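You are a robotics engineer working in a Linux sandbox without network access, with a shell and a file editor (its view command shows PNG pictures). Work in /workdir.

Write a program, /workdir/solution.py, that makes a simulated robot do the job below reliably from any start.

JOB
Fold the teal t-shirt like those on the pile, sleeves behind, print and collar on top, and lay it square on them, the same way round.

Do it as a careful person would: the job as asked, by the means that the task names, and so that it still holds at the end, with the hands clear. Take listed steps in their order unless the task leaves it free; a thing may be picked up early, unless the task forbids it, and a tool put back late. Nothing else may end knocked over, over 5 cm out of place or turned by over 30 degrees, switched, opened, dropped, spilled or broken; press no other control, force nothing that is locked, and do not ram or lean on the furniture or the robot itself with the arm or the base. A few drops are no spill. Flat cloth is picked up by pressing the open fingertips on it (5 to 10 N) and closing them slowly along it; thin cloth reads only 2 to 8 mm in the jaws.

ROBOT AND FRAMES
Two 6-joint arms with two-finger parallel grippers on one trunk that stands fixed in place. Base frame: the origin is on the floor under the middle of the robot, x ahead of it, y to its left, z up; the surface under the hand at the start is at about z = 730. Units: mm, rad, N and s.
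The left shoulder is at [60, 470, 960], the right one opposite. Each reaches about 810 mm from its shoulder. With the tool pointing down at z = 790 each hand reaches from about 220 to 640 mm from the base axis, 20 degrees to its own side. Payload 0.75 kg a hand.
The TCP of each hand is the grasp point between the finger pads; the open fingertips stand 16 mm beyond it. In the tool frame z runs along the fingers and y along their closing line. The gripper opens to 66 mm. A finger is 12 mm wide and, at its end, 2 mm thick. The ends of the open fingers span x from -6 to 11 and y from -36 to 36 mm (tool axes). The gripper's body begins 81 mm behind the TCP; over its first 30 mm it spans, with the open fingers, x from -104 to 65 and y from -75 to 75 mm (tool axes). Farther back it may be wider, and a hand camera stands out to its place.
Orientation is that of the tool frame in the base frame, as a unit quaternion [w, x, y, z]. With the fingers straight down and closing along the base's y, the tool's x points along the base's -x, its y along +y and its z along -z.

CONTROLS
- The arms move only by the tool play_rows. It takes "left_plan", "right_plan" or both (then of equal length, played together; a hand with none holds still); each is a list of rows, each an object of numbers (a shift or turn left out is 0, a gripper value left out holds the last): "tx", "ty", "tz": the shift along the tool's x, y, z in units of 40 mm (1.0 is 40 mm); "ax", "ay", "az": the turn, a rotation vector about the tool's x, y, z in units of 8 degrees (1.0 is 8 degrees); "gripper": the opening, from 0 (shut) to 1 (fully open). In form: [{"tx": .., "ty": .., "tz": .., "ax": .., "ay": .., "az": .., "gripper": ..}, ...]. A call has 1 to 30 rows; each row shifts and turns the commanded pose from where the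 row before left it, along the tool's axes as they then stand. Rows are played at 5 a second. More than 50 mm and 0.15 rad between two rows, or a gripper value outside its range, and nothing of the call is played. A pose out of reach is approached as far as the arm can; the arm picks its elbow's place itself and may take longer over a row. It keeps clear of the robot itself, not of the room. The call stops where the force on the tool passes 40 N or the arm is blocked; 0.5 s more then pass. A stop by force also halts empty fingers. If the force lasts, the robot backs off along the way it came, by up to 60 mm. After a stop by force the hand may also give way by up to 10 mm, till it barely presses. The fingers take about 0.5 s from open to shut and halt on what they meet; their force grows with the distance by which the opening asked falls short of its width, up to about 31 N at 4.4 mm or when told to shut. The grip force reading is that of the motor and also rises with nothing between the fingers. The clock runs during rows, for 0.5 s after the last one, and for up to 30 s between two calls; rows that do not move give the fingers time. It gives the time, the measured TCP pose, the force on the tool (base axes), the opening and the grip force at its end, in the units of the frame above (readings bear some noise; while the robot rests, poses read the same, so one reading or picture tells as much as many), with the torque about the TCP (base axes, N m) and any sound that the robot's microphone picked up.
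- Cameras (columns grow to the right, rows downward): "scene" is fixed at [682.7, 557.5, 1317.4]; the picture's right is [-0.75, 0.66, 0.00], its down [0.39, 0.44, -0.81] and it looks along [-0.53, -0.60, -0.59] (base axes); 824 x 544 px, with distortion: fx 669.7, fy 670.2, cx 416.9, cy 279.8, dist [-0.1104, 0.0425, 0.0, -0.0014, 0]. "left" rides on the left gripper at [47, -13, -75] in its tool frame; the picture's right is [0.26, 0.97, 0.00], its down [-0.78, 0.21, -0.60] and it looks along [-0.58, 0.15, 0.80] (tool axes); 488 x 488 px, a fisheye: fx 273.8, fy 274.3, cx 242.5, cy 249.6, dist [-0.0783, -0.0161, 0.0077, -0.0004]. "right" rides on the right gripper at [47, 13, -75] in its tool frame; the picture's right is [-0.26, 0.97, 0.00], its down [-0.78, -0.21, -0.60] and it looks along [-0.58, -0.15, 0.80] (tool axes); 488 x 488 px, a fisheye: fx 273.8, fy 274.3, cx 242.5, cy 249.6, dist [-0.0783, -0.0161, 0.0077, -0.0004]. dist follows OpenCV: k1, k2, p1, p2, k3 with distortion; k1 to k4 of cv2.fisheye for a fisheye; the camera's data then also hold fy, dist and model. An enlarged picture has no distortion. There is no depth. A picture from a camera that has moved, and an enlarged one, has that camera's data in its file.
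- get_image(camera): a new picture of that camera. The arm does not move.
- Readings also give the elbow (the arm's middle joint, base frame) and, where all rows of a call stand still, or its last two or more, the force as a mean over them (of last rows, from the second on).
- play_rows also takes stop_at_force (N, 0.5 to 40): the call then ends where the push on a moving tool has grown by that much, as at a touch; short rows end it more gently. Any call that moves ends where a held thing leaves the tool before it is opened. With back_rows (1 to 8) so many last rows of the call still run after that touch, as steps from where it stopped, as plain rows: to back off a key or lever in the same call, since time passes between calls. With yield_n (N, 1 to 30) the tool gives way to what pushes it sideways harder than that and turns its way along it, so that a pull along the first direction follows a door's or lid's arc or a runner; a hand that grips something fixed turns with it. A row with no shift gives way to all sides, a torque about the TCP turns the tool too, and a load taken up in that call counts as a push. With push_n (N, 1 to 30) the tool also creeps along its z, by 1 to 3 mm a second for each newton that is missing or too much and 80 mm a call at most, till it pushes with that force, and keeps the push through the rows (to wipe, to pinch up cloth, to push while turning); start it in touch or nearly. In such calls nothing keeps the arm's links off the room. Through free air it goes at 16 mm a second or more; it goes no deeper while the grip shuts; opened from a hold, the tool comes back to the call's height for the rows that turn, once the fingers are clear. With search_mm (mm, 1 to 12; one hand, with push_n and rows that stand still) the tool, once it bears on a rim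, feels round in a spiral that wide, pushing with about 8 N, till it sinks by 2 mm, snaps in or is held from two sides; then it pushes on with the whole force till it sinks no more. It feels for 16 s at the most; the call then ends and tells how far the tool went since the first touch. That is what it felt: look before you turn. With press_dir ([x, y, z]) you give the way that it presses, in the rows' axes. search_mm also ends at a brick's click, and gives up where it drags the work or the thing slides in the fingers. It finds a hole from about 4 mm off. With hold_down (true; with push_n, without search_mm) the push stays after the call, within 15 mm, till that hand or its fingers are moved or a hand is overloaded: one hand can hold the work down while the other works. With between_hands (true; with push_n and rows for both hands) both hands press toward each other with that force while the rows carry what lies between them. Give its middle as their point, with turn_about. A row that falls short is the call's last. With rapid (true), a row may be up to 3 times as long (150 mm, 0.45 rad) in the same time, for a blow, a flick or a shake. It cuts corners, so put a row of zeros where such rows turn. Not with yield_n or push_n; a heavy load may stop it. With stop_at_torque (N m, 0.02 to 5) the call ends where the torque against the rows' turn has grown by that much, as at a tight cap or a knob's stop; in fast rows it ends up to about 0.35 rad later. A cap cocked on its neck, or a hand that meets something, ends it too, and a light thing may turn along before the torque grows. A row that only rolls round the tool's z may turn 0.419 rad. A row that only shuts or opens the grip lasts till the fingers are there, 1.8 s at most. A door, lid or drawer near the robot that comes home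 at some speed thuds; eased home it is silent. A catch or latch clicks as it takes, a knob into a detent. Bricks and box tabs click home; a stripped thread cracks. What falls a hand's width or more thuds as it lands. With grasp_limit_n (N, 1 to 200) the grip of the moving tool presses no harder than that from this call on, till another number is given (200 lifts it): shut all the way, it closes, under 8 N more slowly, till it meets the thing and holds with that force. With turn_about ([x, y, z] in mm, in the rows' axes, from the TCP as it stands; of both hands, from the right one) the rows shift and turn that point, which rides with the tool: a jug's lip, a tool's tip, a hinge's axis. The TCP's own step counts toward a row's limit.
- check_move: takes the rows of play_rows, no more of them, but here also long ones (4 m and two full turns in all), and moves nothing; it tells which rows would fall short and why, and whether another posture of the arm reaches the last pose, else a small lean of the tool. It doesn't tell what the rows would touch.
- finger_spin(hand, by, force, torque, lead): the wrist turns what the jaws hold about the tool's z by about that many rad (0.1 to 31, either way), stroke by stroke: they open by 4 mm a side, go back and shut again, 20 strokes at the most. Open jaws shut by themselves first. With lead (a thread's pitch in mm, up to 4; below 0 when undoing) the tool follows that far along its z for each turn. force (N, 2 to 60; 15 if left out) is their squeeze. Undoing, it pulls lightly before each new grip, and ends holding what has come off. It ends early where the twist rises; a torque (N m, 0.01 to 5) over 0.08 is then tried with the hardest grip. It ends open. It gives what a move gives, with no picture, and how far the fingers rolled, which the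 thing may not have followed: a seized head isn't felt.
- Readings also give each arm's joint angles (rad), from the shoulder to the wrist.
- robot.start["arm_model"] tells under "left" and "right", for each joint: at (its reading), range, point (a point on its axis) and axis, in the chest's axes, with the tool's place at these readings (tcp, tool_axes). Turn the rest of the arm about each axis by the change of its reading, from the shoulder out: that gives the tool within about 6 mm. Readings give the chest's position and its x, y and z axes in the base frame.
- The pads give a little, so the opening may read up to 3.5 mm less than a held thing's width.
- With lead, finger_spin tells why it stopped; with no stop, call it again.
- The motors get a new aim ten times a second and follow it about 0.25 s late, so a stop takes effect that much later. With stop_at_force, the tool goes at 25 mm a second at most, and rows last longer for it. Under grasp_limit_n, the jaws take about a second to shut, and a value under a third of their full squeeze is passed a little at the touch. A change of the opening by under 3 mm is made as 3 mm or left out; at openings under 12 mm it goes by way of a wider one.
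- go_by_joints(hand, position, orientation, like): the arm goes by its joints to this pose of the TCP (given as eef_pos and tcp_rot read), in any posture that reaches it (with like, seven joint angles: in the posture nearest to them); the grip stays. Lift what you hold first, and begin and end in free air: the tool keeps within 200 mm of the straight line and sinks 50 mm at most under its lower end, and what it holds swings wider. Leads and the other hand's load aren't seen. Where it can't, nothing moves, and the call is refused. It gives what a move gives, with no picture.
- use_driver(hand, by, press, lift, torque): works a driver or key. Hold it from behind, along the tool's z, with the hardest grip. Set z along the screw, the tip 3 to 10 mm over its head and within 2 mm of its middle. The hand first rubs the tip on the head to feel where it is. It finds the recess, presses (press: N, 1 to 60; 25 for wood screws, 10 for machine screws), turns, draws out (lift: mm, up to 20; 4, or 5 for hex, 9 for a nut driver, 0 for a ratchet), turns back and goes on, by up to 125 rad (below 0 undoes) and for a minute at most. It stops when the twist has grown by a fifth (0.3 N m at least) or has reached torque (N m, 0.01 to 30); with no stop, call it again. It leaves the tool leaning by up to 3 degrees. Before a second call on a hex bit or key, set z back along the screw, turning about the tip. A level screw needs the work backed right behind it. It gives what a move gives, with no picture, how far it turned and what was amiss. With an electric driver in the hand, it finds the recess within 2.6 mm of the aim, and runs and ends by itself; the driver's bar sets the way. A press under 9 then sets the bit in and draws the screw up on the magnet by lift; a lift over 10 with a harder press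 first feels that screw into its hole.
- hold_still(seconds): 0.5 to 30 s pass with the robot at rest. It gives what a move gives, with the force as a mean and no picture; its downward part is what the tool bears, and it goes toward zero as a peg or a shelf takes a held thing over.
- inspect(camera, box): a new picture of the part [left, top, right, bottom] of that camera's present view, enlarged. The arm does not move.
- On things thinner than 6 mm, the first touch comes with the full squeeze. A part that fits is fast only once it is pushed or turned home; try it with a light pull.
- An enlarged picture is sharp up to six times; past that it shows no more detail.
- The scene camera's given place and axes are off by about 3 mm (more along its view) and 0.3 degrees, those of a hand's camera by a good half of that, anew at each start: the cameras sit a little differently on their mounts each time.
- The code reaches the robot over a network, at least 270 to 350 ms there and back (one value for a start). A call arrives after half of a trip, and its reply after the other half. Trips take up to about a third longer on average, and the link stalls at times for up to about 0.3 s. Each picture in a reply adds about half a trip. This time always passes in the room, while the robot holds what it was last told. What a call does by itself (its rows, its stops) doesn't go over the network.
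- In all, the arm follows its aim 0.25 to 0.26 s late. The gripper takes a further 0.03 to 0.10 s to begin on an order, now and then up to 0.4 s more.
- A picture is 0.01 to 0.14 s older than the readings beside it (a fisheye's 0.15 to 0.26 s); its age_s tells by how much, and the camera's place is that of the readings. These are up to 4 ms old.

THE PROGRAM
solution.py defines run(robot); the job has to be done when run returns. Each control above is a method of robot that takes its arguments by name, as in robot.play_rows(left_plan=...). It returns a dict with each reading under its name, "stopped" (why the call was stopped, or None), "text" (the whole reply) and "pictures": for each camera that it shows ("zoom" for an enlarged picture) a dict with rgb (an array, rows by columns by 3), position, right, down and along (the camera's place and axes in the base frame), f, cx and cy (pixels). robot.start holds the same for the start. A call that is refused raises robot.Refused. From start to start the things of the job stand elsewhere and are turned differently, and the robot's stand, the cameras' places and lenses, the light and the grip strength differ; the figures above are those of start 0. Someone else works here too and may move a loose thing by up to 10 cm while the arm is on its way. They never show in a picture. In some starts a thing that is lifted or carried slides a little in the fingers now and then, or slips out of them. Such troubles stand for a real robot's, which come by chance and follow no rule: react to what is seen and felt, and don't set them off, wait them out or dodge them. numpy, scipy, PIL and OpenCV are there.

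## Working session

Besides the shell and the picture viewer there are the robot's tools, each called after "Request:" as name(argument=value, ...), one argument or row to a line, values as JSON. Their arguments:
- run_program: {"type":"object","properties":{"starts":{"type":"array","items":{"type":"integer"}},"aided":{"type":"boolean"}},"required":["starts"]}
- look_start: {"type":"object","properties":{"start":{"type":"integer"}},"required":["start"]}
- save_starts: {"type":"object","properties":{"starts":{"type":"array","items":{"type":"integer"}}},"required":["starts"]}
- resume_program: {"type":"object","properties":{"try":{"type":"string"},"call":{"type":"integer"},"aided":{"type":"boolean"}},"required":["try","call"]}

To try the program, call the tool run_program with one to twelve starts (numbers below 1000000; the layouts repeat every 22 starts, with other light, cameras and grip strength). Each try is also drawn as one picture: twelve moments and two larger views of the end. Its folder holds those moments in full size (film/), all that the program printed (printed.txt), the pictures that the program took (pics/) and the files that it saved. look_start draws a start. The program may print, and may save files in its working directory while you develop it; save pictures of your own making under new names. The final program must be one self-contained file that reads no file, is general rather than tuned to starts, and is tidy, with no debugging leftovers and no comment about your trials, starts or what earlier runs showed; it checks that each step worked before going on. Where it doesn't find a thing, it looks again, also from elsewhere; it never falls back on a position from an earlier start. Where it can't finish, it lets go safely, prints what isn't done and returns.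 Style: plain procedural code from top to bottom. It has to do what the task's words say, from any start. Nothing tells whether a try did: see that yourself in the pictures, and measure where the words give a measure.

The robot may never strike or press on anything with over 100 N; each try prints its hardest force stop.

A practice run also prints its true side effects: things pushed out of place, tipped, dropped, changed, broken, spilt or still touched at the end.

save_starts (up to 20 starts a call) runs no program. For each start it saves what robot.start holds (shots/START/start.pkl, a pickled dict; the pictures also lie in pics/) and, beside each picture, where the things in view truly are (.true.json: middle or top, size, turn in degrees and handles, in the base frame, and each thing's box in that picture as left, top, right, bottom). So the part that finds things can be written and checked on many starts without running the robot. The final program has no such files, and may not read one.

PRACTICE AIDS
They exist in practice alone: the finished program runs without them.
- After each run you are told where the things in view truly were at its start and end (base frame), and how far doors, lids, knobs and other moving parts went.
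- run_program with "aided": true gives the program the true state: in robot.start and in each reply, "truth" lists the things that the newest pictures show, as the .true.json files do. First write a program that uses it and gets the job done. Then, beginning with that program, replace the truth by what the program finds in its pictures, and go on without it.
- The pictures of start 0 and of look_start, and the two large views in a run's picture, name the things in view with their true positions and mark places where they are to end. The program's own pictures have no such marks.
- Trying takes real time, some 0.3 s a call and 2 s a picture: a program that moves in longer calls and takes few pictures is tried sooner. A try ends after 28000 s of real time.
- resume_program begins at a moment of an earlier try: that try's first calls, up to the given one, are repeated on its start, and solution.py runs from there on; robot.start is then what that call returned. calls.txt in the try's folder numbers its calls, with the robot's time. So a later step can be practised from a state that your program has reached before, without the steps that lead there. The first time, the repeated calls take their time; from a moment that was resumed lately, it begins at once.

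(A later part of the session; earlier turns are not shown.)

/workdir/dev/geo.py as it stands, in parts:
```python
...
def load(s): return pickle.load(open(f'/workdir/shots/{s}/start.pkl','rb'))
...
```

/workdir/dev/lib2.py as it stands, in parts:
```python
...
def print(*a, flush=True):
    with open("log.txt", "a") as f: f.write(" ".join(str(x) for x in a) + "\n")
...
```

```bash
cd /workdir/dev; cat an8.py; python3 an7.py ../runs/033_*; grep -E "^T " ../runs/033_start147/log.txt; python3 - <<'E'
import json,glob
f=sorted(glob.glob('/workdir/shots/*/pics/*scene.true.json'))[0]
print(f); print(json.dumps(json.load(open(f)))[:2500])
E
```

```text
exec(open('an5.py').read().split('for d in sys.argv')[0])
for d in sys.argv[1:]:
    L=open(d+'/log.txt').read().splitlines()
    try:
        k=[k for k,l in enumerate(L) if l.startswith('turned')][0]; pl=[l for l in L[:k] if l.startswith('pile')][-1]
        est=arr(re.search(r'\[(.*?)\]',pl).group(1)); P=arr(re.findall(r'array\(\[(.*?)\]',pl)[0])
        la=[l for l in L[k:] if l.startswith('laid')][0]; h=hands(la); T=[l for l in L[k:] if l.startswith('T laid')]
        S=arr(re.findall(r'array\(\[(.*?)\]',[l for l in L if l.startswith('S laid')][0])[0])
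        c=np.array(eval(re.search(r'corners (\[\[.*?\]\])',T[-1]).group(1)),float); ab=np.array([within(S,q) for q in c])
        t=d.split('/')[-1].replace('start','').ljust(8)+' est %s %.0f L %s R %s neck %s %s box a %.0f %.0f b %.0f %.0f top %s '%(np.array(within(P,est)),est[2]-P[2],np.r_[within(P,h[0]),h[0][2]-772],np.r_[within(P,h[1]),h[1][2]-772],np.array(within(P,neck(T[0]))),np.array(within(S,neck(T[-1]))),ab[:,0].min(),ab[:,0].max(),ab[:,1].min(),ab[:,1].max(),T[-1].split()[3][:3])+[l for l in L if l.startswith('packet')][0]
        print(re.sub(r'\s+',' ',re.sub(r'\[\s+','[',re.sub(r'\.(?=[\s\]])','',t))))
    except Exception as e: print(d,repr(e))
033_135  | l n5 F13.1 z736 e16 a-104 b 105 w 5.3/24  5.1/22  4.6/21  | r n3 F12.0 z742 e14 a  60 b 101 w 7.9/6   7.3/3   4.8/33  fold -117 hem 74
033_138  | l n6 F15.2 z734 e18 a -96 b 105 w 3.7/32  3.3/32  3.3/32  | r n6 F12.5 z738 e21 a  65 b 100 w 4.8/32  4.4/32  4.1/32  fold -110 hem 87
033_139  | l n5 F12.5 z734 e14 a -94 b 105 w 7.2/15  6.8/15  6.1/13  | r n5 F12.1 z741 e21 a  65 b 101 w 6.1/15  5.9/14  5.1/23  fold -108 hem 89
033_140  | l n4 F12.4 z735 e11 a -93 b 105 w 4.8/21  4.6/21  3.6/33  | r n8 F12.9 z739 e29 a  65 b 100 w 5.4/33  5.0/33  4.6/33  fold -103 hem 96
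033_141  | l n5 F12.9 z732 e12 a -97 b 105 w 6.8/22  6.5/22  5.1/32  | r n8 F11.7 z735 e28 a  64 b 101 w 6.5/19  5.4/32  4.8/32  fold -111 hem 90
033_142  | l n6 F13.1 z737 e20 a -94 b 106 w 6.2/24  5.9/23  4.0/32  | r n5 F13.4 z739 e18 a  65 b 102 w 5.3/32  5.0/32  4.7/32  fold -106 hem 103
033_143  | l n5 F13.1 z735 e15 a -96 b 106 w 5.5/21  5.5/22  4.6/33  | r n7 F12.1 z737 e24 a  64 b 100 w 5.8/24  5.2/22  4.6/22  fold -111 hem 90
033_147  | l n6 F13.0 z734 e17 a -96 b 104 w 5.4/26  5.1/25  4.2/26  | r n7 F12.2 z737 e24 a  67 b 100 w 5.3/26  5.0/26  4.5/26  fold -108 hem 90
033_149  | l n7 F14.7 z732 e19 a -97 b 107 w 5.9/20  4.9/33  4.3/33  | r n6 F12.3 z736 e19 a  64 b 101 w 8.1/6   7.3/4   4.6/33  fold -106 hem 57
033_151  | l n5 F12.9 z736 e16 a -95 b 107 w 6.9/23  6.7/21  6.2/20  | r n8 F12.1 z737 e27 a  67 b  99 w 8.3/6   7.6/4   4.8/33  fold -105 hem 99
033_153  | l n6 F13.7 z733 e17 a -97 b 105 w 6.7/18  6.1/17  4.9/26  | r n7 F15.2 z740 e27 a  65 b 101 w 6.4/18  6.1/18  5.5/16  fold -110 hem 91
033_162  | l n5 F12.4 z733 e13 a-100 b 106 w 6.1/15  5.3/30  4.9/30  | r n6 F12.0 z739 e23 a  60 b 101 w 5.8/23  5.4/22  5.3/22  fold -114 hem 78
T flat top 738.0 corners [[577, 425], [228, 347], [221, 14], [565, -80]] own [[221, 14, 732], [228, 347, 732], [577, 425, 733], [565, -80, 733]] neck [659.0, 170.0, 732.0] open 1.0
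T dragged top 757.0 corners [[562, 427], [270, 332], [268, 12], [552, -77]] own [[268, 12, 732], [271, 327, 744], [562, 427, 732], [552, -77, 732]] neck [645.0, 173.0, 732.0] open 0.9
T flipped top 761.0 corners [[375, 267], [335, -165], [652, -152], [696, 171]] own [[635, -149, 739], [683, 152, 746], [366, 223, 749], [331, -158, 761]] neck [277.0, 76.0, 732.0] open 0.9
T half top 758.0 corners [[512, 331], [381, 375], [324, 7], [509, 10]] own [[324, 7, 732], [327, 311, 743], [379, 334, 752], [372, 12, 750]] neck [319.0, 172.0, 737.0] open 0.5
T half top 758.0 corners [[512, 331], [381, 375], [324, 7], [509, 10]] own [[324, 7, 732], [327, 311, 743], [379, 334, 752], [372, 12, 750]] neck [319.0, 172.0, 737.0] open 0.5
T turned top 1165.0 corners [[492, -59], [289, -80], [318, -145], [522, -111]] own [[502, -87, 1117], [488, -63, 918], [429, -129, 823], [409, -67, 1033]] neck [504.0, -109.0, 1076.0] open 0.1
T laid top 814.0 corners [[290, -57], [289, -230], [478, -261], [495, -75]] own [[498, -104, 775], [468, -170, 779], [424, -154, 772], [400, -171, 790]] neck [496.0, -163.0, 783.0] open 0.3
T laid top 804.0 corners [[300, -51], [288, -238], [474, -268], [496, -65]] own [[492, -105, 773], [467, -173, 780], [423, -154, 772], [400, -171, 791]] neck [493.0, -172.0, 779.0] open 0.3
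T home top 807.0 corners [[314, -189], [273, -373], [454, -430], [505, -232]] own [[495, -271, 773], [460, -335, 780], [419, -309, 772], [394, -323, 791]] neck [486.0, -337.0, 779.0] open 0.3
T end top 807.0 corners [[314, -189], [273, -373], [454, -430], [505, -232]] own [[495, -271, 773], [460, -335, 780], [419, -309, 772], [394, -323, 791]] neck [486.0, -337.0, 779.0] open 0.3
/workdir/shots/0/pics/000_scene.true.json
{"time_s": 0.0, "things": [{"name": "teal t-shirt", "centre": [442.0, 136.0, 732.0], "corners": [[244.0, 341.0, 732.0], [184.0, 13.0, 732.0], [510.0, -133.0, 733.0], [600.0, 364.0, 733.0]], "top_z": 739.0, "own_corners": [[184.0, 13.0, 732.0], [244.0, 341.0, 732.0], [600.0, 364.0, 733.0], [510.0, -133.0, 733.0]], "lies_open": 1.0, "neck": [642.0, 100.0, 732.0], "box": [111, 306, 587, 569]}, {"name": "folded teal t-shirt", "centre": [444.0, -310.0, 761.0], "size": [189.0, 229.0, 21.0], "yaw": -88.0, "tilt": 0, "foot_top_z": [751.0, 772.0], "box": [67, 211, 238, 313]}, {"name": "folded teal t-shirt", "centre": [455.0, -317.0, 740.0], "size": [189.0, 229.0, 21.0], "yaw": -91.0, "tilt": 0, "foot_top_z": [728.0, 752.0], "box": [66, 261, 235, 325]}]}
```

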